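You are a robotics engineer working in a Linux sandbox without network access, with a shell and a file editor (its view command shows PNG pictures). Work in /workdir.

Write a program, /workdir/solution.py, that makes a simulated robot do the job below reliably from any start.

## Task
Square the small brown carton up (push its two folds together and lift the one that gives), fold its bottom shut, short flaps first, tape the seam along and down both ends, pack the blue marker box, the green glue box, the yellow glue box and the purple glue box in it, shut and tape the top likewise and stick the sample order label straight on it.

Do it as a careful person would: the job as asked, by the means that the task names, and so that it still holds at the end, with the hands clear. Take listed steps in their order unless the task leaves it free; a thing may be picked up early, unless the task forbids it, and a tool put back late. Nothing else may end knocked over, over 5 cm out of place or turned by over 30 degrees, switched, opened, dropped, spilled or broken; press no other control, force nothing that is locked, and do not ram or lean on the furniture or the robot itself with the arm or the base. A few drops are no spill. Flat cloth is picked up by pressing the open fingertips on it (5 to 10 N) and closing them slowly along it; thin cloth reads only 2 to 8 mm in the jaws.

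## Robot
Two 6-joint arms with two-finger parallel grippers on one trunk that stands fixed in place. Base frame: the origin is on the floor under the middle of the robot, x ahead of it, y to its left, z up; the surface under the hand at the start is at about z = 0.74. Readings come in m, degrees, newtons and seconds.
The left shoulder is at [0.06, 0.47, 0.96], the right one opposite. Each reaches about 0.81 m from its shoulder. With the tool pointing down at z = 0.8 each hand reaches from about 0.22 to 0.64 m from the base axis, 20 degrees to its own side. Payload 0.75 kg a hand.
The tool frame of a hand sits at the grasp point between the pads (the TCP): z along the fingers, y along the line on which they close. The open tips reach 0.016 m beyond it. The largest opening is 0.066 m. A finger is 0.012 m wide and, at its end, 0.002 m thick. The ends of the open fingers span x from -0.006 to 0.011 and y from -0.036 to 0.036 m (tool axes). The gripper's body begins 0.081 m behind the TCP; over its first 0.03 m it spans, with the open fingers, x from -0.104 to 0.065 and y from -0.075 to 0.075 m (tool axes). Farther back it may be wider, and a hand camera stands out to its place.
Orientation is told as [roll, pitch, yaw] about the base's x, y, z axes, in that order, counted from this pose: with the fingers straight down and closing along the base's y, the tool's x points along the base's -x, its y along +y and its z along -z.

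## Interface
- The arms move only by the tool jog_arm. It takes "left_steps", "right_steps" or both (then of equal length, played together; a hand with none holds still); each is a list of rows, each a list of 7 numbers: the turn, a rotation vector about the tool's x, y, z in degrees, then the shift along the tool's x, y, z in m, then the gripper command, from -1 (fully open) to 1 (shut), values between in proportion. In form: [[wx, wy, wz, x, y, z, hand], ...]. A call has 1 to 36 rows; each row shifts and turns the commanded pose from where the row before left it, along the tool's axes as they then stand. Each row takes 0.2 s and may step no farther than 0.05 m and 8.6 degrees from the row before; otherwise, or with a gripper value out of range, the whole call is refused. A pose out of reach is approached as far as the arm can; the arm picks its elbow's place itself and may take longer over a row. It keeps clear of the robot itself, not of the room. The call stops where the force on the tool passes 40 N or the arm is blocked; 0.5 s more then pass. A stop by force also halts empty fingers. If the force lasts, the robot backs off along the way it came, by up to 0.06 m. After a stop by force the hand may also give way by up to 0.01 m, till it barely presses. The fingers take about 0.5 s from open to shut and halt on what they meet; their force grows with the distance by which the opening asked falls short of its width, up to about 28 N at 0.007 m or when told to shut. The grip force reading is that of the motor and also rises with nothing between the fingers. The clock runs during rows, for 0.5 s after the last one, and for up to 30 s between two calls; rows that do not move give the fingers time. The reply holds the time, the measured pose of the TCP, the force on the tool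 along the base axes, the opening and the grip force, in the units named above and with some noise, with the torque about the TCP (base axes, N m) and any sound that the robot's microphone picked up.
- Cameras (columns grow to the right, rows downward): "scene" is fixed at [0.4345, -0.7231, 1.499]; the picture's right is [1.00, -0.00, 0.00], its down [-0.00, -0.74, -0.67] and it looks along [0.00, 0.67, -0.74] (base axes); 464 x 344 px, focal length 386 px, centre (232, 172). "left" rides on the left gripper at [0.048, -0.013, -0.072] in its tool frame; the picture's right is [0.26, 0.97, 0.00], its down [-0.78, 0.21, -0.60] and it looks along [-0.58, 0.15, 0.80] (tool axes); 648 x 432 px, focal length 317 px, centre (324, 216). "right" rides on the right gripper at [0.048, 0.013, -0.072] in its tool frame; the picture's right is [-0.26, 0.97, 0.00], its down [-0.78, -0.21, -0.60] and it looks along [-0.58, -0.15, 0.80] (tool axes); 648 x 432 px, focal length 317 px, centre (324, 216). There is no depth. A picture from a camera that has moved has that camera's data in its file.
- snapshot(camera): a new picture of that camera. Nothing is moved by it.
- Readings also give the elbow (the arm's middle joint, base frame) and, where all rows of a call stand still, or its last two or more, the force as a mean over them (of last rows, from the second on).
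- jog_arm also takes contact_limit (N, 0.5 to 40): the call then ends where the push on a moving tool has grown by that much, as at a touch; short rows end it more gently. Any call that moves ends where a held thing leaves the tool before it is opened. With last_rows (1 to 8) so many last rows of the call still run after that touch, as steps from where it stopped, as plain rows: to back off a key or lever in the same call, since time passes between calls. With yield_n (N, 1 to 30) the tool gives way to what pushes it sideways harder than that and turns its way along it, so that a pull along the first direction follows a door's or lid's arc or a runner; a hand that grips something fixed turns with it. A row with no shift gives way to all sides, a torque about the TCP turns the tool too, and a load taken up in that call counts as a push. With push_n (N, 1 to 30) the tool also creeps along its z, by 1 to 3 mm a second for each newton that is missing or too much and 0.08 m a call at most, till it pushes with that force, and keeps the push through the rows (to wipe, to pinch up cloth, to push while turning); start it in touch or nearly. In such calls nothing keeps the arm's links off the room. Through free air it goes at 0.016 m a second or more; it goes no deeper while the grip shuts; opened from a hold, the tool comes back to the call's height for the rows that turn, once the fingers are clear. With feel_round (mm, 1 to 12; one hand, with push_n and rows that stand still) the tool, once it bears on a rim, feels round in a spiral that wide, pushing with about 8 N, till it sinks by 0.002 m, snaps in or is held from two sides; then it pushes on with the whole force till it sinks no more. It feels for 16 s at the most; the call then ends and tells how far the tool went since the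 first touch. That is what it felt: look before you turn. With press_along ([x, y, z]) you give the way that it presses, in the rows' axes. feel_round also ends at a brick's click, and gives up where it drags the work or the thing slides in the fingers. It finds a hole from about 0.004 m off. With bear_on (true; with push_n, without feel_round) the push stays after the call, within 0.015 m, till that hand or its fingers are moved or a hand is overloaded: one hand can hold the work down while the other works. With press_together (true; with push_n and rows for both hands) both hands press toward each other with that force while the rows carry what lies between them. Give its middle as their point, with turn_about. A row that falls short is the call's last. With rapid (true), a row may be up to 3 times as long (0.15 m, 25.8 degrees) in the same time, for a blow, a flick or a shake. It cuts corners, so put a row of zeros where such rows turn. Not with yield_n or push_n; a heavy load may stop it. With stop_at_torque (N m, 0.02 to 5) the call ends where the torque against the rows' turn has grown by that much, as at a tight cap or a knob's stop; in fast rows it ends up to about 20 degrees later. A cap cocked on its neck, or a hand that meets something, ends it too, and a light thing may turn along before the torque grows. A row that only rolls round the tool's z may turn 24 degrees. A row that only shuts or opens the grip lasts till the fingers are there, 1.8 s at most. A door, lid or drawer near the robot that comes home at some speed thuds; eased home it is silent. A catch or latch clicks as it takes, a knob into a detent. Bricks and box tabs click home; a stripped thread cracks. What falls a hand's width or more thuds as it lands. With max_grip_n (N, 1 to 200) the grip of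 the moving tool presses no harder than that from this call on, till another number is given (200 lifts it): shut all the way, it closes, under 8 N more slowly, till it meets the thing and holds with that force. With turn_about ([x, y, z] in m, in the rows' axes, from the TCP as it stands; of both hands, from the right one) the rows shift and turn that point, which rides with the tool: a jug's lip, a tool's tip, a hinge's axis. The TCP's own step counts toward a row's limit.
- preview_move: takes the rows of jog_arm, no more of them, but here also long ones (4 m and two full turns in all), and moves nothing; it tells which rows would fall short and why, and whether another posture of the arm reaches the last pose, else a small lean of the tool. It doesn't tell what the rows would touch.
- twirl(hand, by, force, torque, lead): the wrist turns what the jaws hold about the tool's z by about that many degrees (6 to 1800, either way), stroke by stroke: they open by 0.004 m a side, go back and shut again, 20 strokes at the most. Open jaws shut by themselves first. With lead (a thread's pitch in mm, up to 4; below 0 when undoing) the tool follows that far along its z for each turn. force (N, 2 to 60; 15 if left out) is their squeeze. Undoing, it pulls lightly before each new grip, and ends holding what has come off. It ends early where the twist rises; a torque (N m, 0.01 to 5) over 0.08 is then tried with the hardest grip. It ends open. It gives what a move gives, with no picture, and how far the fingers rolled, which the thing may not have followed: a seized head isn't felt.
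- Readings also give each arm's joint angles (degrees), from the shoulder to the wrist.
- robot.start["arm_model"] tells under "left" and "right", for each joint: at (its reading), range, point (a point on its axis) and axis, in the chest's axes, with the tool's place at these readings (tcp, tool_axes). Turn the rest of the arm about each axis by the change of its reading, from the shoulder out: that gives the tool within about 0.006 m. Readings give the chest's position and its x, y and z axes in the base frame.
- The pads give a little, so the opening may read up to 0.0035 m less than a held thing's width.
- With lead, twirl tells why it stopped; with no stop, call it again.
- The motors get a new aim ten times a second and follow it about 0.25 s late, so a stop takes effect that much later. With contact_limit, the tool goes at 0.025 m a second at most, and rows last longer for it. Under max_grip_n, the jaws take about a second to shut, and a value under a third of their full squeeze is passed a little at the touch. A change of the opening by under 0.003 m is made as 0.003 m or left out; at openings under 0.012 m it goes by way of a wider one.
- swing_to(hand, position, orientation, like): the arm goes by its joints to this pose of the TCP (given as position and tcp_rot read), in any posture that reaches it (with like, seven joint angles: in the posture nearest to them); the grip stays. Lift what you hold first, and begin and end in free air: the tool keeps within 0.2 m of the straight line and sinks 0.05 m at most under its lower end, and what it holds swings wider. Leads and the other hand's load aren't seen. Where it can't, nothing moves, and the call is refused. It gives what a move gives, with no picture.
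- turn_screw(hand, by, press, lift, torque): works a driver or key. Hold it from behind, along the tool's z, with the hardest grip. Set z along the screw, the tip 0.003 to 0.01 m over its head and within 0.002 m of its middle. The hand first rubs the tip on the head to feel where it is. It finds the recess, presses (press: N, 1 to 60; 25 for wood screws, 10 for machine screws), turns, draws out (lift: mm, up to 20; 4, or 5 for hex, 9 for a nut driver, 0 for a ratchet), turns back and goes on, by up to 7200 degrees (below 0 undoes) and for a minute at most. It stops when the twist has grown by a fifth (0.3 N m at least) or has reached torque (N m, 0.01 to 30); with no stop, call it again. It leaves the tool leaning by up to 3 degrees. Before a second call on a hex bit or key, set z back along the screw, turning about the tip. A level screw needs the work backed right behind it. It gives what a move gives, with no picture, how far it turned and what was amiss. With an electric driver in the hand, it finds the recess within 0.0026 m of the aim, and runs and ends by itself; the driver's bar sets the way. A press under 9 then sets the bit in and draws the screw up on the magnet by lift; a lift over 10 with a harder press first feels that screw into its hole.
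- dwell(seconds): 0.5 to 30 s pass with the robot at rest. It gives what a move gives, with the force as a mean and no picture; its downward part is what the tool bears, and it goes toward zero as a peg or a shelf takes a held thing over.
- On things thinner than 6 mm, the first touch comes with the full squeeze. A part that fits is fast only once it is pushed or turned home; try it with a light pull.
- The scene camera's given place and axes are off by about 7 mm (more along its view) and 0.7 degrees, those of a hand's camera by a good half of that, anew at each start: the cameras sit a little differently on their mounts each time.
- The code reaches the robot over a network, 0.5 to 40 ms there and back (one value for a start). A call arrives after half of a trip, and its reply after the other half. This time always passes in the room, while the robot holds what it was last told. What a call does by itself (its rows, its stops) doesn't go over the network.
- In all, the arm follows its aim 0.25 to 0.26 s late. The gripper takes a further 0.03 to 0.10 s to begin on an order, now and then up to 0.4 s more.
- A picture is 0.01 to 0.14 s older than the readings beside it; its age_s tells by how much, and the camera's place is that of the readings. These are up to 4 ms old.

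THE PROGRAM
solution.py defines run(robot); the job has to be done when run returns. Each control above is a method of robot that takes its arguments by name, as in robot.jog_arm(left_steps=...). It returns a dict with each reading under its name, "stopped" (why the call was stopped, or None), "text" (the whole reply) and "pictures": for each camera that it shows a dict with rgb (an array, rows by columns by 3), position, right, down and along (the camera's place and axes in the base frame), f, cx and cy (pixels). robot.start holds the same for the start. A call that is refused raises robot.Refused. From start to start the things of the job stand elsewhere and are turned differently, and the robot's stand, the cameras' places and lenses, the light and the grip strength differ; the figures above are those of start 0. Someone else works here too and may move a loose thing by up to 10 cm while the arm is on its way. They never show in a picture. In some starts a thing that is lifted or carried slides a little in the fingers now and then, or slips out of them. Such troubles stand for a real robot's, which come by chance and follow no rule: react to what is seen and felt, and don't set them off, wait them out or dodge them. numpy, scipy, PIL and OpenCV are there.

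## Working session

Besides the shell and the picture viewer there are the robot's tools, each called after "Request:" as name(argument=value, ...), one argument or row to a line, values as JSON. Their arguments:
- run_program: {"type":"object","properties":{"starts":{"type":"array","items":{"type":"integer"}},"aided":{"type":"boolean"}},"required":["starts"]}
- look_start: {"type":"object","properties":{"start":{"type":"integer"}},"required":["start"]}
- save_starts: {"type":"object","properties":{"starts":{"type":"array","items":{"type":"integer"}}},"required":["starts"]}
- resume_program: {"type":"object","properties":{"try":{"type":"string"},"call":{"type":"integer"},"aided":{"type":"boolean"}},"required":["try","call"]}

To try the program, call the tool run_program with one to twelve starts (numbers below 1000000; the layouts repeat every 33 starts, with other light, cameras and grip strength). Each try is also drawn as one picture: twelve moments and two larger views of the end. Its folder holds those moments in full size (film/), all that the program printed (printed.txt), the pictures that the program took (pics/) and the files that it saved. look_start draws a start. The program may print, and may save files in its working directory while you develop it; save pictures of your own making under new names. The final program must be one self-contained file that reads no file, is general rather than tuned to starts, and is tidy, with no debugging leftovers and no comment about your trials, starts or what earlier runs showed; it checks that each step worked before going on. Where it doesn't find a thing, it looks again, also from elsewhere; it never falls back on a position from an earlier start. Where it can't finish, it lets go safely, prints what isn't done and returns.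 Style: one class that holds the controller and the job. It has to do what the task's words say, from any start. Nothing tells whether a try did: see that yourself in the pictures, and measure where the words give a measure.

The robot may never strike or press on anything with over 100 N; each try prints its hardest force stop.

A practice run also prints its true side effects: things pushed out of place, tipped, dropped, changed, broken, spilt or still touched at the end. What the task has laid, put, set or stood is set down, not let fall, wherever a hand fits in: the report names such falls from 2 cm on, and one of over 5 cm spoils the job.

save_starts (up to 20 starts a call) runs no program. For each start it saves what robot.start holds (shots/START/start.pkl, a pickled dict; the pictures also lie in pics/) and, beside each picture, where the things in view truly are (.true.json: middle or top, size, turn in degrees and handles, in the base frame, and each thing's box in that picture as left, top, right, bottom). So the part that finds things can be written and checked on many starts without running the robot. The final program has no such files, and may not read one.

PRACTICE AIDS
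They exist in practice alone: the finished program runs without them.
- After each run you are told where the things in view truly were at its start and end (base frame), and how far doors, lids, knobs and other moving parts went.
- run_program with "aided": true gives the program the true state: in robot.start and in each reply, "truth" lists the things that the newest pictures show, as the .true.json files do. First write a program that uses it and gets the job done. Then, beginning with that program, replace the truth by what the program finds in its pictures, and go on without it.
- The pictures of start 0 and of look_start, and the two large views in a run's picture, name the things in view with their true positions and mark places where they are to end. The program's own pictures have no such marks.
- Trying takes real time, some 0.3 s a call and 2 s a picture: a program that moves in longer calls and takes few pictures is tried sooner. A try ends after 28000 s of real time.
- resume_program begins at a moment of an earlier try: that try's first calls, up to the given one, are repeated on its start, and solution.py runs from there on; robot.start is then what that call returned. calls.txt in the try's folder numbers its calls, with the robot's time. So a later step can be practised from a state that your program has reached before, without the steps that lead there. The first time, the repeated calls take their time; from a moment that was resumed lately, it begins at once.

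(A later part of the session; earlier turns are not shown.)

View /workdir/v/a.png

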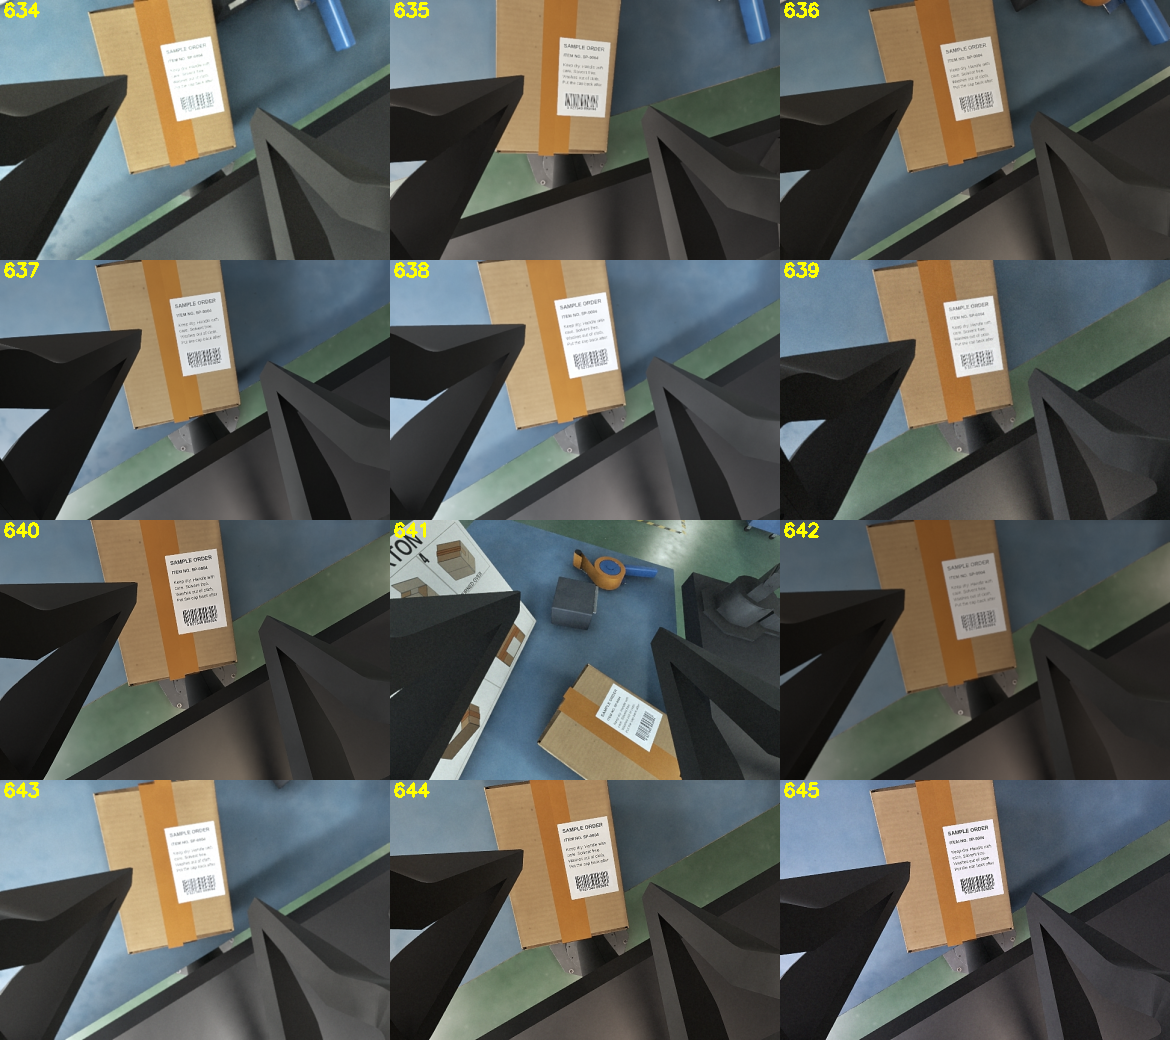

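View /workdir/runs/163_start641/film.png

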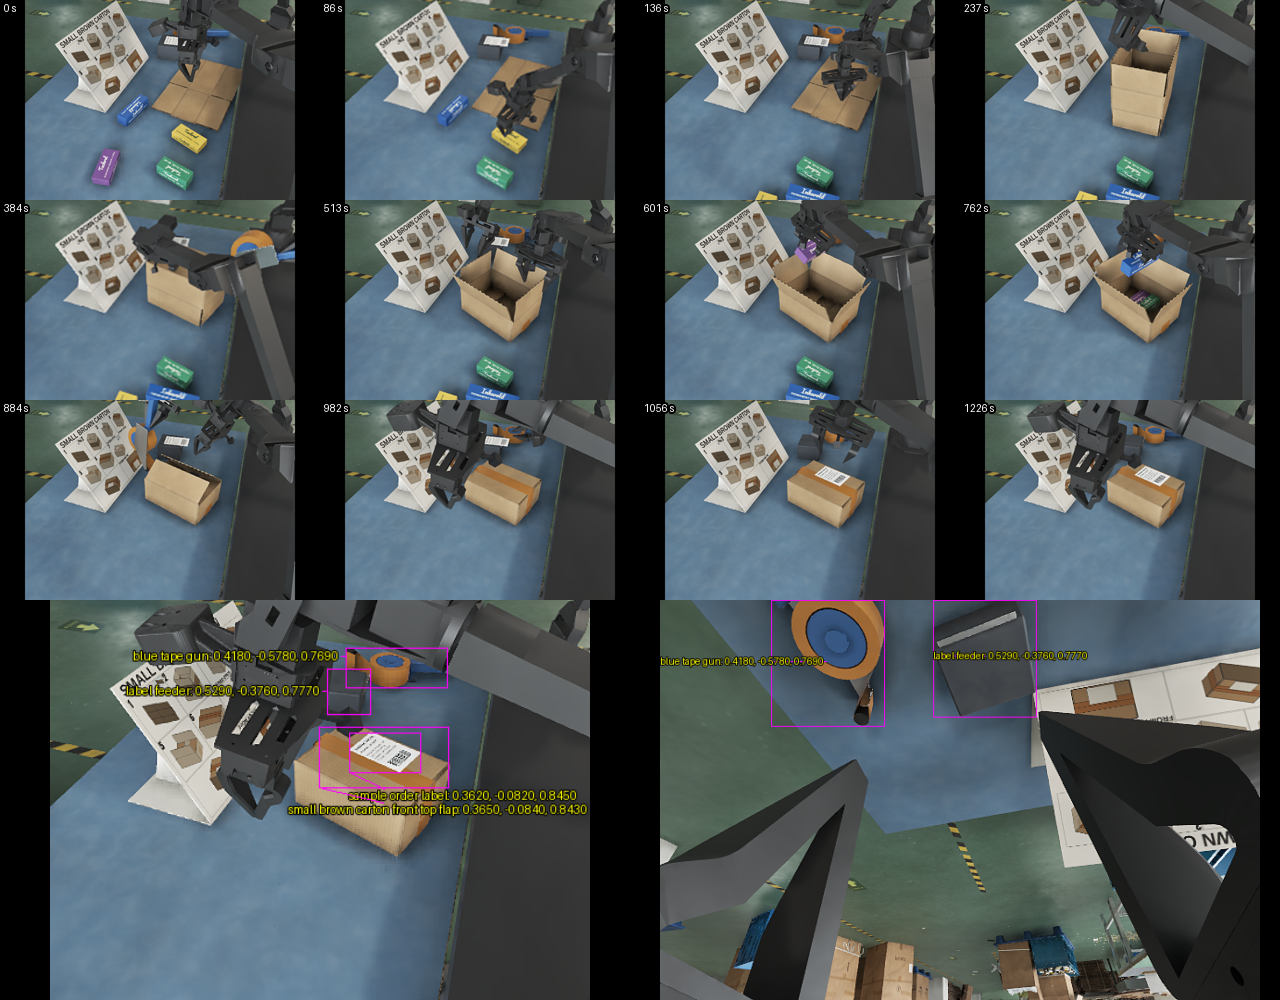

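```bash
cd /workdir; sed -n 505,560p runs/163_start641/calls.txt | tr '\n' ';'; echo; ls runs/163_start641/pics | grep png | tail -60 | tr '\n' ' '; cat src/30_see.py; cat src/80_job.py
```

```text
505 982.2 s snapshot;506 983.3 s jog_arm;507 984.2 s jog_arm;508 985.2 s jog_arm;509 986.1 s jog_arm;510 987.6 s jog_arm;511 988.6 s jog_arm;512 990.5 s jog_arm;513 993.8 s jog_arm;514 999.0 s jog_arm;515 1002.1 s jog_arm;516 1002.1 s snapshot;517 1002.2 s snapshot;518 1003.2 s jog_arm;519 1004.1 s jog_arm;520 1005.0 s jog_arm;521 1005.9 s jog_arm;522 1009.3 s jog_arm;523 1014.8 s jog_arm;524 1018.0 s jog_arm;525 1019.5 s jog_arm;526 1021.2 s jog_arm;527 1023.0 s jog_arm;528 1025.9 s jog_arm;529 1028.4 s jog_arm;530 1029.9 s jog_arm;531 1033.3 s jog_arm;532 1038.0 s jog_arm;533 1038.0 s snapshot;534 1039.8 s jog_arm;535 1041.7 s jog_arm;536 1043.1 s jog_arm;537 1044.6 s jog_arm;538 1045.9 s jog_arm;539 1047.5 s jog_arm;540 1049.0 s jog_arm;541 1053.3 s jog_arm;542 1055.7 s jog_arm;543 1055.7 s snapshot;544 1055.7 s snapshot;545 1055.8 s snapshot;546 1062.2 s jog_arm;547 1066.3 s jog_arm;548 1066.3 s snapshot;549 1066.3 s snapshot;550 1068.6 s jog_arm;551 1070.5 s jog_arm;552 1070.6 s snapshot;553 1070.6 s snapshot;554 1073.1 s jog_arm;555 1075.2 s jog_arm;556 1075.2 s snapshot;557 1075.3 s snapshot;558 1077.2 s jog_arm;559 1079.0 s jog_arm;560 1080.3 s jog_arm;
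474_right.png 477_right.png 487_left.png 488_right.png 493_scene.png 528_left.png 529_scene.png 538_right.png 539_scene.png 541_right.png 542_scene.png 545_scene.png 556_left.png 557_left.png 574_left.png 584_left.png 585_right.png 586_scene.png 589_left.png 590_right.png 593_left.png 594_right.png 597_left.png 598_right.png 607_left.png 608_right.png 612_left.png 613_right.png 616_left.png 617_right.png 625_left.png 626_right.png 630_left.png 631_right.png 634_left.png 635_right.png 645_left.png 646_right.png 649_left.png 650_right.png 653_left.png 654_right.png 662_left.png 663_right.png 667_left.png 668_right.png 671_left.png 672_right.png 682_left.png 683_right.png 686_left.png 687_right.png 690_left.png 691_right.png 700_left.png 701_right.png 704_left.png 705_right.png 708_left.png 709_right.png 
    # ---- Seeing

    def shape(self, name, stance=None):
        return partial(carton_shape, stance or self.stance) if name == 'carton' else partial(resting_shape, name)

    def spread(self, name, figures, stance=None):
        return np.array([.03, .03, 15] + (LOOSENESS[stance or self.stance] if name == 'carton' else [.02, 20, 25]))[:len(figures)]

    def askew(self, name):
        return name != 'carton' and len(self.place.get(name, ())) > 3

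    def note(self, name, figures):
        """Keep where a thing is, and the room that it takes up."""
        self.place[name] = figures = np.array(figures, float)
        if name == 'gun':
            self.world[name] = gun_solids(resting(name, figures))
        elif name == 'label':
            self.world['feeder'] = [cuboid(flat_pose(*figures[:3]), FEEDER, (.025, 0, FEEDER[2] / 2))]
        if name != 'gun':
            self.world[name], = self.shape(name)(figures).values()

    def picture(self, camera):
        shot = self.call('snapshot', camera=camera)['pictures'][camera]
        told = pose(shot['position'], np.column_stack([shot['right'], shot['down'], shot['along']]))
        view = SimpleNamespace(hand=camera, pose=told @ self.lens, rgb=np.ascontiguousarray(shot['rgb']), odds={}, fingers=[],
                               white=self.white.get(camera), f=shot['f'], centre=np.array([shot['cx'], shot['cy']]) - .5)
        if camera in HANDS:
            self.mount[camera], view.q = inverse(self.read(camera)) @ told, self.joints(camera)
            view.mount = inverse(forward(self.nominal[camera], view.q)) @ told
            view.pose = camera_pose(view, self.arm[camera])
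            view.fingers = finger_outlines(view, self.tool(camera), self.opening(camera))
        return view

    def vantage(self, hand, point, offset):
        """A free posture in which the camera sees a point, clear of the fingers, from about this offset."""
        for nearer in np.arange(0, 1, .1):
            eye = point + offset + nearer * (SHOULDER[hand] + (.2, -.1 * SIDE[hand], .25) - point - offset)
            camera = pose(eye, frame(point - eye, X) @ rz(np.arange(0, 360, 15)) @ rx(-15))
            q = postures(self.arm[hand], camera @ inverse(self.mount[hand])).reshape(-1, 6)
            q = q[(leeway(q) > 6) & (np.abs(q[:, 4]) > 15)]
            q = q[self.clearance(hand, q) > .04] if len(q) else q
            if len(q):
                return min(q, key=lambda p: np.abs(p - self.goal[hand]).sum() + np.abs(p - REST).sum())
        return REST

    def guesses(self, name, views, within):
        """Ways in which a thing may stand: as it was last or, failing that, otherwise and within this distance of there."""
        stance, figures = self.stance, self.place.get(name, np.array([.45, 0, -90 * (name == 'carton')]))
        ways = [(stance, np.r_[figures[:3], lean]) for lean in ((), *LEANS)] if self.askew(name) else [(stance, figures)]
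        if name in self.place:
            yield ways[0]
        if not within:
            return
        if name == 'carton':
            early = stance in ('flat', 'lying') or (stance == 'upended' and figures[[5, 7]].max() < 45)
            ways = ways[:name in self.place] + [(way, np.r_[figures[:3], shear, flaps * 2])
                                                for k, (way, shear, *flaps) in enumerate(STAGES) if way == stance or (early and k < 5)]
        floor = level(TABLE + .01)
        allowed = (norm(GRID - figures[:2]) < within) & (distance(floor, [self.table]) == 0)
        if not self.askew(name):
            allowed &= distance(floor, self.solids((name, 'table', 'stand') + ('feeder',) * (name == 'label'))) > .01
        for way, start in ways:
            for found in search(views, self.shape(name, way), start, allowed, 2 if name == 'carton' else 4):
                yield way, found
        if name == 'carton' and name in self.place and within > .2:
            for step in product(np.arange(-2, 3) * .045, np.arange(-2, 3) * .045, (0, -25, 25, -50, 50)):
                yield stance, np.r_[figures[:3] + step, figures[3:]]

    def recognise(self, name, views, within, least=.65):
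        """Find a thing in pictures, with at least this share of its outline in place."""
        fits = []
        for stance, figures in self.guesses(name, views, within):
            found = fit(views, self.shape(name, stance), figures, self.spread(name, figures, stance))
            askew = name != 'carton' and len(figures) > 3
            if found.share > max(least, .75 * askew) and found.count > 25:
                fits.append((found.count * found.share ** 2 * (1 - .25 * askew), found, stance))
                if found.share > .85 and found.count > 40:
                    break
        if fits:
            _, found, self.stance = max(fits, key=lambda f: f[0])
            self.note(name, found.figures)
        return bool(fits)

    def watch(self, name, hands=HANDS):
        """Look at a thing from the sides, and from elsewhere if it isn't found there."""
        if self.rehearsal:
            return
        views, hands = [], [h for h in hands if not self.held[h]]
        self.park(*(h for h in HANDS if h not in hands))
        self.gap.update({h: OPEN for h in hands})
        for offset, within, least in ((-.08, .26, .33), .15, .72), ((-.2, .15, .4), .3, .65), ((.05, .3, .4), 2, .55):
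            point = np.mean(self.world[name], axis=(0, 1))
            self.travel({h: self.vantage(h, point, np.array(offset) * (1, SIDE[h], 1)) for h in hands})
            views += [self.picture(h) for h in hands]
            if self.recognise(name, views, within, least):
                self.align_scene()
                return
        raise Trouble(f'the {name} is not to be seen')

    def confirm(self, name, camera='scene'):
        """With the hands over a thing, see that it is still there. What was doubted in this step has been looked at anew."""
        if self.rehearsal:
            return None
        view, spread = self.picture(camera), self.spread(name, self.place[name])
        spread[3:] /= 10
        found = fit([view], self.shape(name), self.place[name], spread, .02)
        change = found.figures - self.place[name]
        there = found.wrong < found.count * (1 + (name == 'gun')) + 10 and norm(change[:2]) < .012 and abs(change[2]) < 6
        if not there and (name, camera) not in self.alarms:
            self.alarms.add((name, camera))
            self.doubtful.add(name)
            raise Trouble(f'the {name} is not where it was')
        if there and camera in HANDS and found.share > .8:
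            self.note(name, found.figures)
        return view

    def inspect(self, hand, cameras, slide, droop=.5, twist=.5):
        """See that a thing is still in the hand, and how it sits there now. Returns whether that could be made out."""
        def shape(figures):
            return dict(list(posed_shape(held.name, T @ screw(figures) @ held.pose).items())[:1])

        if self.rehearsal:
            return True
        held, T = self.held[hand], self.tool(hand)
        self.expect(abs(self.opening(hand) - held.width) < .007, f'the {held.name} is no longer in the fingers')
        views, spread = [self.picture(camera) for camera in cameras], np.array([slide, slide / 5, slide, droop, 5, twist])
        seats = [np.r_[-out * held.pose[:3, 2], 0, swing, 0] for out, swing in (GUN_SEATS if held.name == 'gun' else [(0, 0)])]
        found = max((fit(views, shape, seat, spread, .015) for seat in seats), key=lambda f: f.count * f.share)
        seen = found.share > .45 and found.count > 30
        if seen:
            held.pose, held.points = screw(found.figures) @ held.pose, carry(screw(found.figures), held.points)
        return seen

    def align_scene(self):
        """Make the scene camera agree with the hands' cameras on where the things are."""
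        view = self.picture('scene')
        view.white = self.white.setdefault('scene', white_balance([view]))
        shapes = [self.shape(name)(self.place[name]) for name in self.place if name in self.world and name != 'label']
        self.lens = self.lens @ correction(view, shapes)

    def survey(self):
        """Tour the table with both cameras, work out the arms' errors from what they see, and find the things."""
        tour = SURVEY + self.random.normal(0, 2, SURVEY.shape) * bool(self.white)
        self.travel({h: tour[0] for h in HANDS})
        views = []
        for q in tour:
            self.sweep({h: q for h in HANDS})
            views += [self.picture(h) for h in HANDS]
        self.white = {h: white_balance([view for view in views if view.hand == h]) for h in HANDS}
        pairs, rays = shared_points(views)
        arms = calibration(views, pairs, rays)
        self.expect(arms, 'the pictures do not fit together')
        self.arm, self.place = arms, {}
        self.world = {name: self.world[name] for name in ('table', 'stand')}
        for view in views:
            view.white, view.pose = self.white[view.hand], camera_pose(view, arms[view.hand])
        self.world['leaflet'] = leaflet_solids(triangulated(views, pairs, rays))
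        self.table = table_top(views)
        for name in 'carton', 'gun', 'label', *BOXES:
            self.expect(self.recognise(name, views, 2, .55 - .02 * self.tries), f'the {name} is not to be seen')
        motion = levelling(views, [(self.shape(name), self.place[name]) for name in ('gun', *BOXES)])
        for hand in HANDS:
            arms[hand].base = motion @ arms[hand].base
        for view in views:
            view.pose = motion @ view.pose
        for name in self.place:
            self.recognise(name, views, 0, .55)
        self.home = dict(self.place)
        self.align_scene()
        self.world['beside'] = [block([0, self.table[:, 1].max() + .03, 0], [2, 2, .8])]

    # ---- The job

    def steps(self):
        sealing, filling, closing = (partial(self.handily, best) for best in (SEALING, FILLING, CLOSING))
        return {'look over the table': self.survey,
                'make room': self.make_room,
                'square the carton up': self.square,
                'stand it on its top': self.upend,
                'fold the short bottom flaps': self.crease,
                'fold the long bottom flaps': partial(sealing, self.fold),
                'tape the bottom': partial(sealing, self.tape),
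                'put the gun down': self.return_gun,
                'turn the carton over': partial(filling, self.turn_over),
                'spread the top flaps': partial(filling, self.flare),
                **{f'pack the {name} box': partial(filling, partial(self.pack, name)) for name in BOXES},
                'fold the short top flaps': partial(filling, self.crease),
                'fold the long top flaps': partial(closing, self.fold),
                'tape the top': partial(closing, self.tape),
                'put the gun back': self.return_gun,
                'stick the label on': partial(filling, self.label),
                'rub the label down': partial(filling, self.rub_label),
                'take the hands away': partial(self.park, *HANDS)}

    def withdraw(self):
        """Take the hands off the work. What has slipped out of them lies somewhere below."""
        for hand, held in self.held.items():
            self.push[hand] = np.zeros(3)
            if held and abs(self.opening(hand) - held.width) > .007:
                T, self.held[hand] = self.tool(hand) @ held.pose, None
                self.note(held.name, [*T[:2, 3], heading(T), 0, 0, 0])
                self.doubtful.add(held.name)
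        for hand in HANDS:
            if self.held[hand] or self.gap[hand] or self.opening(hand) > .0015:
                with suppress(Trouble):
                    self.grip({hand: 0 if self.held[hand] else max(self.gap[hand], min(OPEN, self.opening(hand) + .02))}, None)
        for hand, (back, up) in product(HANDS, ((.02, .015), (0, .04), (0, .04))):
            if self.clearance(hand, self.goal[hand]) < .06:
                with suppress(Trouble):
                    self.shift({hand: up * Z - back * self.target(hand)[:3, 2]}, speed=.06)

    def review(self):
        """Look again at the things that may have moved, first at what has fallen. A box that lies askew is set down flat."""
        for name in sorted(self.doubtful & set(self.place) & set(self.world), key=lambda name: (not self.askew(name), name)):
            self.watch(name)
            self.doubtful.remove(name)
            if name in BOXES and self.askew(name):
                self.put_aside(name)

    def attempt(self, title, step):
        """Do a step. After trouble, take the hands away, look again at the things concerned and start it over."""
        self.doubtful, self.alarms, self.failures = set(), set(), Counter()
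        for self.tries in range(TRIES):
            try:
                self.review()
                step()
                return True
            except (Trouble, ValueError, LookupError) as trouble:
                print(f'Trying to {title}: {trouble}')
                self.withdraw()
        return False

    def free_hands(self):
        if self.held[LEFT]:
            self.put_aside(self.held[LEFT].name)
        if self.held[RIGHT] and self.held[RIGHT].name == 'gun':
            self.return_gun()
        if self.held[RIGHT]:
            self.grip({RIGHT: OPEN})
            self.held[RIGHT] = None

    def give_up(self):
        """Put down what the hands hold, and take them away."""
        for step in self.free_hands, partial(self.park, *HANDS):
            self.attempt('clear up', step)

    def work(self):
        steps = self.steps()
        for k, (title, step) in enumerate(steps.items()):
            if not self.attempt(title, step):
                self.give_up()
                print('Not done:', '; '.join(list(steps)[k:]))
                return
        print('The carton is packed, taped and labelled.')
```

```bash
cd /workdir; python3 - <<'E'
from PIL import Image, ImageDraw
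n=['556_left','557_left','574_left','584_left','585_right','586_scene','589_left','590_right','593_left']
W,H=520,346
im=Image.new('RGB',(W*3,H*3))
for i,k in enumerate(n):
    p=Image.open(f'runs/163_start641/pics/{k}.png').convert('RGB').resize((W,H)); ImageDraw.Draw(p).text((4,4),k,fill='yellow'); im.paste(p,(i%3*W,i//3*H))
im.save('v/b.png')
E
sed -n 480,560p runs/163_start641/calls.txt | tr '\n' ';' | cut -c1-3000; sed -n 1,30p src/50_carton.py | head -5; grep -n "def handily" -A28 src/*.py; grep -n "def perform" -A45 src/*.py
```

```text
480 931.8 s jog_arm;481 933.4 s jog_arm;482 939.1 s jog_arm;483 940.4 s jog_arm;484 943.6 s jog_arm;485 947.2 s jog_arm;486 953.3 s jog_arm;487 956.3 s jog_arm;488 956.3 s snapshot;489 956.3 s snapshot;490 958.5 s jog_arm;491 959.5 s jog_arm;492 961.8 s jog_arm;493 963.1 s jog_arm;494 965.0 s jog_arm;495 966.8 s jog_arm;496 968.1 s jog_arm;497 970.6 s jog_arm;498 970.6 s snapshot;499 970.7 s snapshot;500 972.8 s jog_arm;501 972.8 s snapshot;502 972.8 s snapshot;503 980.6 s jog_arm;504 982.2 s jog_arm;505 982.2 s snapshot;506 983.3 s jog_arm;507 984.2 s jog_arm;508 985.2 s jog_arm;509 986.1 s jog_arm;510 987.6 s jog_arm;511 988.6 s jog_arm;512 990.5 s jog_arm;513 993.8 s jog_arm;514 999.0 s jog_arm;515 1002.1 s jog_arm;516 1002.1 s snapshot;517 1002.2 s snapshot;518 1003.2 s jog_arm;519 1004.1 s jog_arm;520 1005.0 s jog_arm;521 1005.9 s jog_arm;522 1009.3 s jog_arm;523 1014.8 s jog_arm;524 1018.0 s jog_arm;525 1019.5 s jog_arm;526 1021.2 s jog_arm;527 1023.0 s jog_arm;528 1025.9 s jog_arm;529 1028.4 s jog_arm;530 1029.9 s jog_arm;531 1033.3 s jog_arm;532 1038.0 s jog_arm;533 1038.0 s snapshot;534 1039.8 s jog_arm;535 1041.7 s jog_arm;536 1043.1 s jog_arm;537 1044.6 s jog_arm;538 1045.9 s jog_arm;539 1047.5 s jog_arm;540 1049.0 s jog_arm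;541 1053.3 s jog_arm;542 1055.7 s jog_arm;543 1055.7 s snapshot;544 1055.7 s snapshot;545 1055.8 s snapshot;546 1062.2 s jog_arm;547 1066.3 s jog_arm;548 1066.3 s snapshot;549 1066.3 s snapshot;550 1068.6 s jog_arm;551 1070.5 s jog_arm;552 1070.6 s snapshot;553 1070.6 s snapshot;554 1073.1 s jog_arm;555 1075.2 s jog_arm;556 1075.2 s snapshot;557 1075.3 s snapshot;558 1077.2 s jog_arm;559 1079.0 s jog_arm;560 1080.3 s jog_arm;

    # ---- The carton

    def rim(self):
        """The middle of the upper end of the standing carton."""
src/50_carton.py:71:    def handily(self, best, step):
src/50_carton.py-72-        """Do a step on the standing carton. If it stands badly for that, free the hands and slide it first."""
src/50_carton.py-73-        if not self.feasible(step):
src/50_carton.py-74-            self.free_hands()
src/50_carton.py-75-            self.slide(self.site(best, step, sliding=True))
src/50_carton.py-76-        step()
src/50_carton.py-77-
src/50_carton.py-78-    def feel_table(self):
src/50_carton.py-79-        """Lower both hands in small steps till they sink no more."""
src/50_carton.py-80-        hands = () if self.rehearsal else HANDS
src/50_carton.py-81-        for _ in range(7):
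src/50_carton.py-82-            if hands:
src/50_carton.py-83-                before = {h: self.tool(h)[2, 3] for h in hands}
src/50_carton.py-84-                self.shift({h: -.002 * Z for h in hands})
src/50_carton.py-85-                hands = [h for h in hands if before[h] - self.tool(h)[2, 3] > .0004]
src/50_carton.py-86-
src/50_carton.py-87-    def square(self):
src/50_carton.py-88-        """Push the folds together, lift the right one, and bend the walls beyond square so that they stay there.
src/50_carton.py-89-
src/50_carton.py-90-        Where the right arm would not reach, the left hand slides the carton toward it on the way.
src/50_carton.py-91-        """
src/50_carton.py-92-        def left(out, z=0.):
src/50_carton.py-93-            return {LEFT: T @ tips(np.array([-.2425 - out, 0, floor[LEFT] + z + .0015]), pointing(X, 45) @ rz(turn))}
src/50_carton.py-94-
src/50_carton.py-95-        def right(radius, angle, tilt, z=0., pivot=0.):
src/50_carton.py-96-            return {RIGHT: T @ corner((pivot, 0, floor[RIGHT] + BOARD + z) + radius * ry(-angle) @ X, pointing(-X, tilt))}
src/50_carton.py-97-
src/50_carton.py-98-        def top(angle, z=0.):
src/50_carton.py-99-            return {LEFT: T @ tips((-.18, 0, BOARD + z) + WIDTH * ry(-angle) @ X, pointing(X, 0) @ rz(turn))}
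src/20_plan.py:62:    def perform(self, action, variants=((),), hands=HANDS, touching=()):
src/20_plan.py-63-        """Do the first feasible variant of an action, with the wrists either way round. What has failed twice comes last."""
src/20_plan.py-64-        before, name = (self.flip, self.touching), getattr(action, 'func', action).__name__
src/20_plan.py-65-        variants = sorted(enumerate(variants), key=lambda pair: self.failures[name, pair[0]] // 2)
src/20_plan.py-66-        try:
src/20_plan.py-67-            for (k, variant), flips in product(variants, product((0, 1), repeat=len(hands))):
src/20_plan.py-68-                self.flip, self.touching = {**before[0], **dict(zip(hands, flips))}, touching
src/20_plan.py-69-                if self.feasible(action, *variant):
src/20_plan.py-70-                    self.doubtful = self.doubtful | set(touching)
src/20_plan.py-71-                    self.failures[name, k] += 1
src/20_plan.py-72-                    action(*variant)
src/20_plan.py-73-                    self.failures[name, k] -= 1
src/20_plan.py-74-                    return
src/20_plan.py-75-            raise Trouble('the arms cannot get at it')
src/20_plan.py-76-        finally:
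src/20_plan.py-77-            self.flip, self.touching = before
src/20_plan.py-78-
src/20_plan.py-79-    def reach(self, mark):
src/20_plan.py-80-        """Bring the tools to these poses through free air."""
src/20_plan.py-81-        ends = {h: postures(self.arm[h], T)[self.flip[h]] for h, T in mark.items()}
src/20_plan.py-82-        if min(leeway(q) for q in ends.values()) < 0:
src/20_plan.py-83-            raise Trouble('the place is out of reach')
src/20_plan.py-84-        self.travel(ends)
src/20_plan.py-85-
src/20_plan.py-86-    def park(self, *hands):
src/20_plan.py-87-        self.travel({h: getattr(self.held[h], 'rest', REST) for h in hands})
src/20_plan.py-88-
src/20_plan.py-89-    def route(self, hand, end, scatter):
src/20_plan.py-90-        """Joint angles that lead to a posture past everything and the other arm, or None."""
src/20_plan.py-91-        def room(q):
src/20_plan.py-92-            return np.min([self.clearance(hand, q), self.spacing({**self.goal, hand: q}), .02 + self.strength(hand, q) / 3], 0)
src/20_plan.py-93-
src/20_plan.py-94-        def free(a, b):
src/20_plan.py-95-            q = np.linspace(a, b, int(np.abs(b - a).max() / 2) + 2)
src/20_plan.py-96-            return (room(q) > np.minimum(.025, (at_ends + norm(q[:, None] - ends) / 2000).min(1) - .003)).all()
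src/20_plan.py-97-
src/20_plan.py-98-        arm, ends = self.arm[hand], np.array([self.goal[hand], end])
src/20_plan.py-99-        at_ends = room(ends)
src/20_plan.py-100-        if free(*ends):
src/20_plan.py-101-            return [end]
src/20_plan.py-102-        lifted = [nearest_posture(arm, shifted(T, far * way), q) for q, T in zip(ends, forward(arm, ends))
src/20_plan.py-103-                  for far in (.04, .08, .14, .2) for way in (Z, -T[:3, 2], unit(Z - X + SIDE[hand] * Y))]
src/20_plan.py-104-        share = np.clip(self.random.uniform(-.3, 1.3, (400, 1)), 0, 1)
src/20_plan.py-105-        spread = scatter * self.random.normal(size=(400, 6)) * self.random.random((400, 1)) * [35, 25, 25, 40, 30, 40]
src/20_plan.py-106-        nodes = np.clip(ends[0] + share * (ends[1] - ends[0]) + spread, JOINT_MIN + 4, JOINT_MAX - 4)
src/20_plan.py-107-        nodes = np.vstack([nodes, REST] + [q for q in lifted if q is not None])
```

View /workdir/v/b.png

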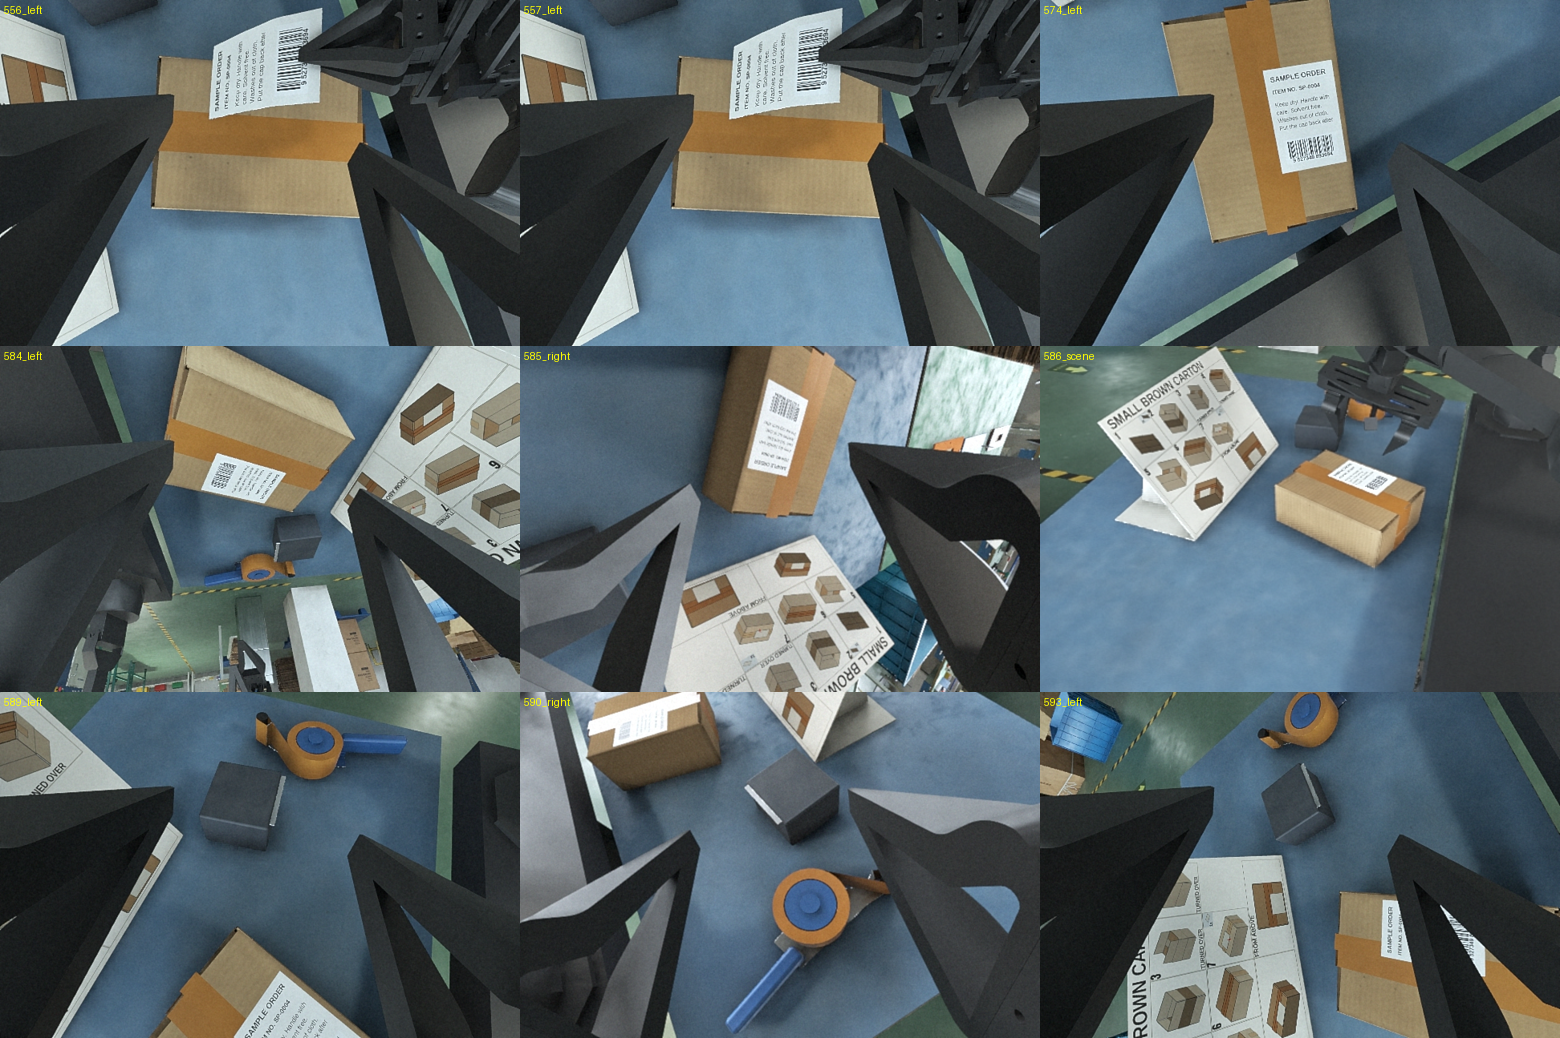

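```bash
cd /workdir; sed -n 1,61p src/20_plan.py; cat src/40_boxes.py; sed -n 1,77p src/50_carton.py
```

```text
    # ---- Planning

    def body(self, hand, q):
        held = self.held[hand] or EMPTY
        return spheres(self.arm[hand], q, max(self.gap[hand], held.width), held.points)

    def solids(self, skip=()):
        return [solid for name, solids in self.world.items() if name not in skip for solid in solids]

    def nearness(self, name, skip):
        """How far a thing stays from the others."""
        return distance(np.vstack([beads(part) for part in self.world[name]]), self.solids([name, *skip])).min()

    def clearance(self, hand, q, skip=()):
        """How far the arm stays from itself and from the things in the room."""
        centres, radii = self.body(hand, q)
        own = between((centres[..., :-11, :], radii[:-11]), (centres[..., -8:, :], radii[-8:]))
        mounts = between((centres[..., :-8, :], radii[:-8]), MOUNTS)
        return np.min([(distance(centres, self.solids(skip)) - radii).min(-1), own, mounts], 0)

    def spacing(self, q):
        """How far the two arms stay from the distance at which the robot would stop them."""
        return between(*(self.body(h, q[h]) for h in HANDS)) - .015

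    def strength(self, hand, q):
        """How much of the shoulder's torque is left over, as a share of it."""
        T, axes, origins = chain(self.arm[hand], q)
        levers = np.stack([origins[..., 2, :], origins[..., 3, :], T[..., :3, 3]], -2) - origins[..., :1, :]
        weights = 9.81 * (ARM_MASSES + (self.held[hand] or EMPTY).mass * Z)
        return 1 - np.abs(np.sum(np.cross(weights @ levers, Z) * axes[..., 1, :], -1)) / SHOULDER_TORQUE

    def imagine(self, paths, gaps):
        """Go through a motion in thought, and object if it comes too near to a joint's end or to anything."""
        count = max(len(path) for path in paths.values())
        q = {h: np.array(paths.get(h, [self.goal[h]])) for h in HANDS}
        q = {h: path[np.minimum(np.arange(count), len(path) - 1)] for h, path in q.items()}
        self.gap.update(gaps)
        for hand in paths:
            spare = leeway(q[hand]) - 2, np.abs(q[hand][:, 4]) - 8, 50 * self.strength(hand, q[hand])
            if np.min(spare) < 2 * self.wary:
                raise Trouble(f'the {hand} arm would come to its limits')
            if self.clearance(hand, q[hand], (*self.touching, *['table'] * bool(self.wary))).min() < .001 + .005 * self.wary:
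                raise Trouble(f'the {hand} arm would touch something')
            self.goal[hand] = q[hand][-1]
        if self.spacing(q).min() < 0:
            raise Trouble('the arms would meet')

    def feasible(self, action, *variant):
        """Whether an action gets through its rehearsal."""
        state = vars(self)
        self.__dict__ = {key: value.copy() if isinstance(value, dict) else value for key, value in state.items()}
        self.rehearsal = True
        try:
            action(*variant)
            return True
        except Trouble:
            return False
        finally:
            self.__dict__ = state


    # ---- The boxes

    def pick(self, name, turn, tilt, roll=0., back=0.):
        """Take a box across its width, with the tool tilted along it. The box turns and rolls to fit the jaws."""
        def at(z):
            box = resting(name, self.place[name]) @ pose((z + max(0, .025 + .033 * sin(abs(roll)) - size[2])) * Z, rz(turn))
            return {LEFT: box @ pose((0, back * sin(wrap(turn, 180)), size[2] / 2), rx(roll)) @ pose(-size[2] / 2 * Z) @ grasp}

        size, self.gap[LEFT] = BOXES[name], OPEN
        grasp = pose((-back, 0, size[2] - .004), pointing(X, tilt))
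        self.park(RIGHT)
        self.reach(at(.1))
        self.confirm(name, LEFT)
        self.move(at(.045))
        self.settle(LEFT)
        self.confirm(name, LEFT)
        self.probe(at(0))
        self.grip({LEFT: 0}, force=15)
        self.expect(abs(self.opening(LEFT) - size[1]) < .006, f'the {name} box is not in the fingers')
        box = inverse(grasp)
        self.held[LEFT] = SimpleNamespace(name=name, pose=box, points=beads(cuboid(box, size, (size[2] / 2 + .004) * Z)),
                                          width=size[1], mass=.08, tip=TIP * Z)
        del self.world[name]
        self.move(at(.07))
        self.inspect(LEFT, [LEFT], .004)

    def fetch(self, name):
        """Take a box in the way that suits its place in the carton."""
        self.perform(partial(self.pick, name), [(turn, PACKING[name][3], roll) for roll in (0, -10, 10) for turn in (0, 180)],
                     [LEFT], [name])

    def fetchable(self, *names, wary=0):
        def trial(name):
            self.wary = wary
            self.fetch(name)

        return all(self.feasible(trial, name) for name in names)

    def put(self, figures, others, wary):
        """Set the box in the hand down on the table, so that it and these others can be fetched."""
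        box = self.held[LEFT]
        low = flat_pose(*figures, TABLE + .001) @ inverse(box.pose)
        self.reach({LEFT: shifted(low, .07 * Z)})
        self.move({LEFT: low}, speed=.08)
        self.grip({LEFT: OPEN})
        self.held[LEFT] = None
        self.note(box.name, figures)
        self.shift({LEFT: .08 * Z})
        self.require(lambda: self.fetchable(box.name, *others, wary=wary), 'a box could not be taken up again')

    def tow(self, name, turn, tilt, *step):
        """Drag a box under two fingertips to where it can be taken."""
        def at(figures, z):
            touch = tips(sin(tilt) * np.array([0, .018, .006]), pointing(Y, tilt))
            return {LEFT: flat_pose(*figures, TABLE + BOXES[name][2] + z) @ pose(R=rz(turn)) @ touch}

        way, self.gap[LEFT] = np.linspace(self.place[name], self.place[name] + step, 5), OPEN
        self.reach(at(way[0], .08))
        self.confirm(name, LEFT)
        self.move(at(way[0], .02))
        self.move(at(way[0], .002), speed=.03)
        self.press({LEFT: -5 * Z})
        self.move(*(at(figures, .002) for figures in way[1:]), speed=.03, turn=15)
        self.move(at(way[-1], .08), pushes={LEFT: 0 * Z})
        for figures in way[1:]:
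            self.note(name, figures)
            self.require(lambda: self.nearness(name, ['table']) > .006, 'the box would touch something')
        self.require(lambda: distance(self.world[name][0], [self.table]).max() < .01, 'the box would come too near the edge')
        self.require(lambda: self.fetchable(name), 'the box could not be taken up')
        self.watch(name, [LEFT])

    def put_aside(self, name):
        """Carry a box out of the zones. If it can only be taken awkwardly, rather drag it a little."""
        def free(figures):
            points = beads(resting_shape(name, figures)[name][0], .02)
            return (distance(points, self.zones).min() > .01 and distance(points, self.solids([name, 'table'])).min() > .022
                    and distance(points, [self.table]).max() == 0)

        def carry_off(*grasp):
            if grasp:
                self.pick(name, *grasp)
            self.perform(self.put, [(spot, handy, 1) for spot in spots] + [(spot, [], 0) for spot in spots], [LEFT])

        spots = sorted(product(np.arange(.22, .68, .02), np.arange(.16, .66, .02), (-90, -45, 0, 45, 90, 180)),
                       key=lambda f: np.hypot(f[0] - .3, f[1] - .55) + (f[2] % 90) / 1000)
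        spots = list(filter(free, spots))
        handy = [other for other in BOXES if other != name and other in self.world and self.fetchable(other, wary=1)]
        grasps = product((0, 180, -15, 15, 165, 195, -25, 25, 155, 205), (10, -15, 25, -30, 35, 45), (0, -12, 12), (0, .025))
        drags = product((0, 180), (0, 9, 30, 45), np.arange(-2, 3) * .035, np.arange(-2, 3) * .035, (0, -30, 30))
        ways = [(2 * abs(wrap(g[0], 180)) + abs(g[1]) + 2 * abs(g[2]) + 500 * g[3], partial(carry_off, *g)) for g in grasps]
        ways += [(55 + d[1] / 3 + 50 * norm(np.array(d[2:]) * (1, 1, .001)), partial(self.tow, name, *d))
                 for d in drags if any(d[2:]) and not self.askew(name)]
        if self.held[LEFT]:
            return carry_off()
        return self.perform(lambda _, way: way(), sorted(ways, key=lambda way: way[0]), [LEFT], [name])

    def make_room(self):
        """Clear the boxes out of the carton's way, and bring it to where it can be squared up."""
        def workable(figures, wary=0):
            self.wary, self.world = wary, {name: solids for name, solids in self.world.items() if name not in BOXES}
            if np.any(figures != self.place['carton'][:3]):
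                self.drag(figures)
            self.upend()

        self.free_hands()
        here = self.place['carton'][:3]
        places = [here, *np.array(list(product(np.arange(.33, .5, .02), np.arange(-.13, .18, .02), (-90, -100, -80, -72, -64))))]
        places.sort(key=lambda f: norm((f - (.43, -.05, -90)) * [1, 1, .003]) - .04 * (f is here))
        goal = next((f for wary in (1, .4, 0) for f in places if self.feasible(workable, f, wary)), None)
        self.expect(goal is not None, 'there is no room to square the carton up')
        zones = [cuboid(flat_pose(*f), (.42, .285, .1)) for f in np.linspace(here, goal, 5)]
        zones += [cuboid(flat_pose(*goal), (.24, .15, .1), -.28 * X), cuboid(flat_pose(*goal), (.32, .5, .1), (-.085, -.1, 0)),
                  cuboid(flat_pose(*FILLING), (.14, .3, .1), .14 * Y), *disc(flat_pose(*FILLING), .175, .1, (0, 0, 0))]
        self.zones = zones
        for name in sorted(BOXES, key=lambda name: -self.place[name][1]) * 2:
            if distance(beads(self.world[name][0], .02), zones).min() < .002:
                self.put_aside(name)
        for k in range(4):
            here = self.place['carton'][:3]
            if norm((here - goal) * [1, 1, .003]) < .02 and self.feasible(workable, here):
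                return
            self.drag(goal + bool(k) * np.clip(goal - here, [-.005, -.005, -1], [.005, .005, 1]))
        raise Trouble('the carton does not slide into place')

    def pack(self, name):
        """Set a box into its place in the carton. If it lands on another one, take it out again and clear its place."""
        def lower(lean, turn):
            def at(z, y=0., more=0):
                box = floor @ pose((0, y, z), ry(-lean - more) @ rx(roll)) @ pose(-height * Z, rz(yaw + turn))
                return {LEFT: box @ inverse(held.pose)}

            held, height = self.held[LEFT], BOXES[name][2] - .004
            floor = flat_pose(*self.place['carton'][:3], TABLE + .005 + height + .023 * sin(roll)) @ pose(middle)
            off, up = -.03 if roll else .025, TABLE - floor[2, 3]
            self.reach(at(up + .26, off, 12))
            self.inspect(LEFT, [LEFT], .004)
            self.confirm('carton')
            way = [at(up + .26, off, 12), at(up + .19, off, 6), at(up + .13, off / 2)]
            self.move(*way[1:], at(min(.05, up + .12)), speed=.1)
            self.settle(LEFT)
            self.move(at(0), speed=.03)
            if not earlier or (self.tool(LEFT) - self.target(LEFT))[2, 3] < .011 + .002 * self.failures['landing']:
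                self.grip({LEFT: held.width + spare})
                self.held[LEFT] = None
                self.move(at(.012, -wider / 2), speed=.04, gaps={LEFT: held.width + spare + wider})
            self.move(at(min(.04, up + .12), -wider / 2), *way[::-1])

        middle, yaw, roll, _, spare = PACKING[name]
        wider, earlier = spare * bool(roll), {'purple': ['yellow'], 'green': ['yellow', 'purple']}.get(name, [])
        if name in self.world:
            if not self.fetchable(name):
                self.put_aside(name)
            self.fetch(name)
        if self.held[LEFT]:
            leans = sorted((0, 3, 6, 9), key=lambda lean: abs(lean - 120 * middle[0]))
            self.perform(lower, product(leans, (0, 180) if roll else (0,)), [LEFT], ['carton'])
        if self.held[LEFT]:
            self.failures['landing'] += 1
            self.put_aside(name)
            for other in earlier:
                self.arrange(*MARKS[other][0])
            raise Trouble(f'the {name} box lands on another one')
        for marks in MARKS[name]:
            self.arrange(*marks)
        del self.place[name]

    def shove(self, middle, edge, lean, turn):
        """Push the box that lies lengthwise against its wall, to leave room for those that lie crosswise."""
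        def at(y, z, roll):
            R = ry(-lean) @ rx(roll) @ pointing(X, 0) @ rz(turn)
            return {LEFT: flat_pose(*self.place['carton'][:3]) @ tips(np.array([middle, y, z]), R)}

        start, self.gap[LEFT] = min(.005, edge - .012), 0
        self.reach(at(start, .24, 3))
        self.move(at(start, .06, 3))
        self.move(at(start, .02, 3), speed=.06)
        self.move(at(.034, .02, 12), speed=.03)
        self.move(at(.015, .03, 6), at(.005, .24, 3))

    def nudge(self, name, start, end, lean, turn):
        """Push a box along the carton, from one place of its middle to another. The fingers' taper meets its upper edge."""
        def at(x, up=0.):
            point = np.array([x, .042 - max(0, up - .04) / 6 if roll else -.008, z + up])
            R = rx(roll) @ pointing(side * X, lean - (side < 0) * 100 * max(0, up - .04)) @ rz(turn)
            return {LEFT: flat_pose(*self.place['carton'][:3]) @ tips(point, R)}

        middle, _, roll, *_ = PACKING[name]
        side, z = np.sign(start - end), middle[2] + BOXES[name][2] - .005
        behind = side * (BOXES[name][0 if roll else 1] / 2 + .006 + .012 * sin(lean + 17) / cos(lean + 17))
        start, end = np.clip(start + behind + side * .012, -.1, .1), end + behind
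        self.gap[LEFT] = .008 if roll else .056
        self.reach(at(.3 * start, .24 - z))
        self.move(at(.5 * start, .13 - z), at(start, .04), speed=.08)
        for x in start, end:
            self.move(at(x), speed=.03)
            self.require(lambda: self.clearance(LEFT, self.goal[LEFT]) > -.003, 'the hand would touch the carton')
            self.expect(self.tool(LEFT)[2, 3] < self.target(LEFT)[2, 3] + .009, 'the fingers do not get behind the box')
        self.move(at(end + side * .012, .03), at(.5 * start, .13 - z), at(.3 * start, .24 - z))

    def look_inside(self, name):
        """How far along the carton the middle of a packed box lies, going by its far edge, and how far across it the box begins."""
        if self.rehearsal:
            return PACKING[name][0][0], PACKING[name][0][1] - BOXES[name][1] / 2
        self.gap[LEFT] = OPEN
        self.travel({LEFT: self.vantage(LEFT, self.rim()[:3, 3], np.array([-.02, .03, .33]))})
        view, top = self.picture(LEFT), TABLE + .007 + PACKING[name][0][2] + BOXES[name][2]
        self.doubtful.add('carton')
        self.expect(self.recognise('carton', [view], 0, .55), 'the carton is not where it was')
        along, across, _ = patch(view, flat_pose(*self.place['carton'][:3], top), name).T
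        if len(along) < 300:
            self.note(name, self.place['carton'][:3])
            raise Trouble(f'the {name} box is not in the carton')
        return np.percentile(along, 98) - BOXES[name][0 if PACKING[name][2] else 1] / 2, np.percentile(across, 2)

    def arrange(self, name, low, high):
        """Nudge a packed box till its middle lies between two marks. Then shove the one that lies lengthwise against its wall."""
        shoved = False
        for _ in range(1 if self.rehearsal else 5):
            (middle, edge), slack = self.look_inside(name), .002 * (self.failures['arrange', name] // 3)
            if not low - slack <= middle <= high + slack:
                self.perform(partial(self.nudge, name, middle, (low + high) / 2),
                             [(lean, turn) for turn in (180, 0) for lean in (12, 20, 28, 6, 34)], [LEFT], ['carton'])
                shoved = False
            elif PACKING[name][1] == 0 and not (shoved and edge > .025 - slack):
                self.perform(partial(self.shove, middle, edge), product((0, 3, 6, 9), (0, 180)), [LEFT], ['carton'])
                shoved = True
            else:
                return
            self.failures['arrange', name] += 1
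        self.expect(False, f'the {name} box does not get into its place')

    # ---- The carton

    def rim(self):
        """The middle of the upper end of the standing carton."""
        return carton_pose(self.stance, self.place['carton']) @ pose(HEIGHT / 2 * Z)

    def foresee(self, stance, figures, long=0., short=0.):
        """Note how the carton should stand after a motion."""
        self.stance = stance
        self.note('carton', [*figures[:3], 2 if stance == 'flat' else 90, long, short, long, short])
        self.require(lambda: self.nearness('carton', ['table'] + ['stand'] * (stance == 'flat')) > .004 + .006 * self.wary,
                     'the carton would touch something')

    def drag(self, goal):
        """Slide the flat carton under the fingertips of both hands."""
        def slide(across, tilt):
            def at(figures, z):
                points = {h: carry(flat_pose(*figures), (-.15 * SIDE[h], across, .011 + z)) for h in HANDS}
                return {h: tips(p, pointing(unit((p - SHOULDER[h]) * [1, 1, 0]), tilt)) for h, p in points.items()}

            self.gap = {h: .004 for h in HANDS}
            self.reach(at(self.place['carton'][:3], .06))
            self.confirm('carton')
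            way = np.linspace(self.place['carton'][:3], goal, 4)
            self.move(at(way[0], .001), speed=.06)
            self.press({h: -7 * Z for h in HANDS})
            self.move(*(at(figures, .001) for figures in way[1:]), speed=.04, turn=10)
            self.move(at(goal, .06), pushes={h: 0 * Z for h in HANDS})
            for figures in way[2:]:
                self.foresee('flat', figures)

        self.perform(slide, product((-.04, 0, .04), (0, 9)), touching=['carton'])
        self.watch('carton')

    def site(self, best, *steps, sliding=False):
        """A place for the standing carton, as near as can be to the best one, at which these steps can be done."""
        def workable(figures, wary):
            if sliding:
                self.slide(figures)
            self.wary = wary
            self.foresee(self.stance, figures, *self.place['carton'][4:6])
            for step in steps:
                step()

        best = np.maximum(best, (self.table[0, 0] + .045, -1, -90))
        places = best + np.array(list(product((0, .015, .03), np.arange(-3, 5) * .015, (0, 5, -5, 10))))
        places = sorted(places, key=lambda f: norm((f - best) * [1, 1, .003]))[:50]
        return next((f for wary in (1, .4, 0) for f in places if self.feasible(workable, f, wary)), best)

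    def slide(self, goal):
        """Slide the standing carton to a goal between the open fingers of both hands."""
        def action(*tilts):
            def at(figures, out=0., up=0.):
                T = flat_pose(*figures, self.rim()[2, 3] - .03 + up)
                return {h: T @ corner(SIDE[h] * (.0883 + out) * Y, pointing(-SIDE[h] * Y, tilt)) for h, tilt in zip(HANDS, tilts)}

            start, self.gap = self.place['carton'], {h: OPEN for h in HANDS}
            self.reach(at(start[:3], .045, .03))
            self.confirm('carton')
            self.move(at(start[:3], .02), at(start[:3]), speed=.05)
            self.press({h: -6 * SIDE[h] * self.rim()[:3, 1] for h in HANDS})
            self.move(*(at(figures) for figures in np.linspace(start[:3], goal, 4)[1:]), speed=.04, turn=10)
            self.press({h: 0 * Z for h in HANDS})
            self.move(at(goal, .02), at(goal, .045, .03), speed=.05)
            self.foresee(self.stance, goal, *start[4:6])

        self.perform(action, product((78, 68, 58), repeat=2), touching=['carton'])
        self.watch('carton')

    def handily(self, best, step):
        """Do a step on the standing carton. If it stands badly for that, free the hands and slide it first."""
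        if not self.feasible(step):
            self.free_hands()
            self.slide(self.site(best, step, sliding=True))
        step()
```

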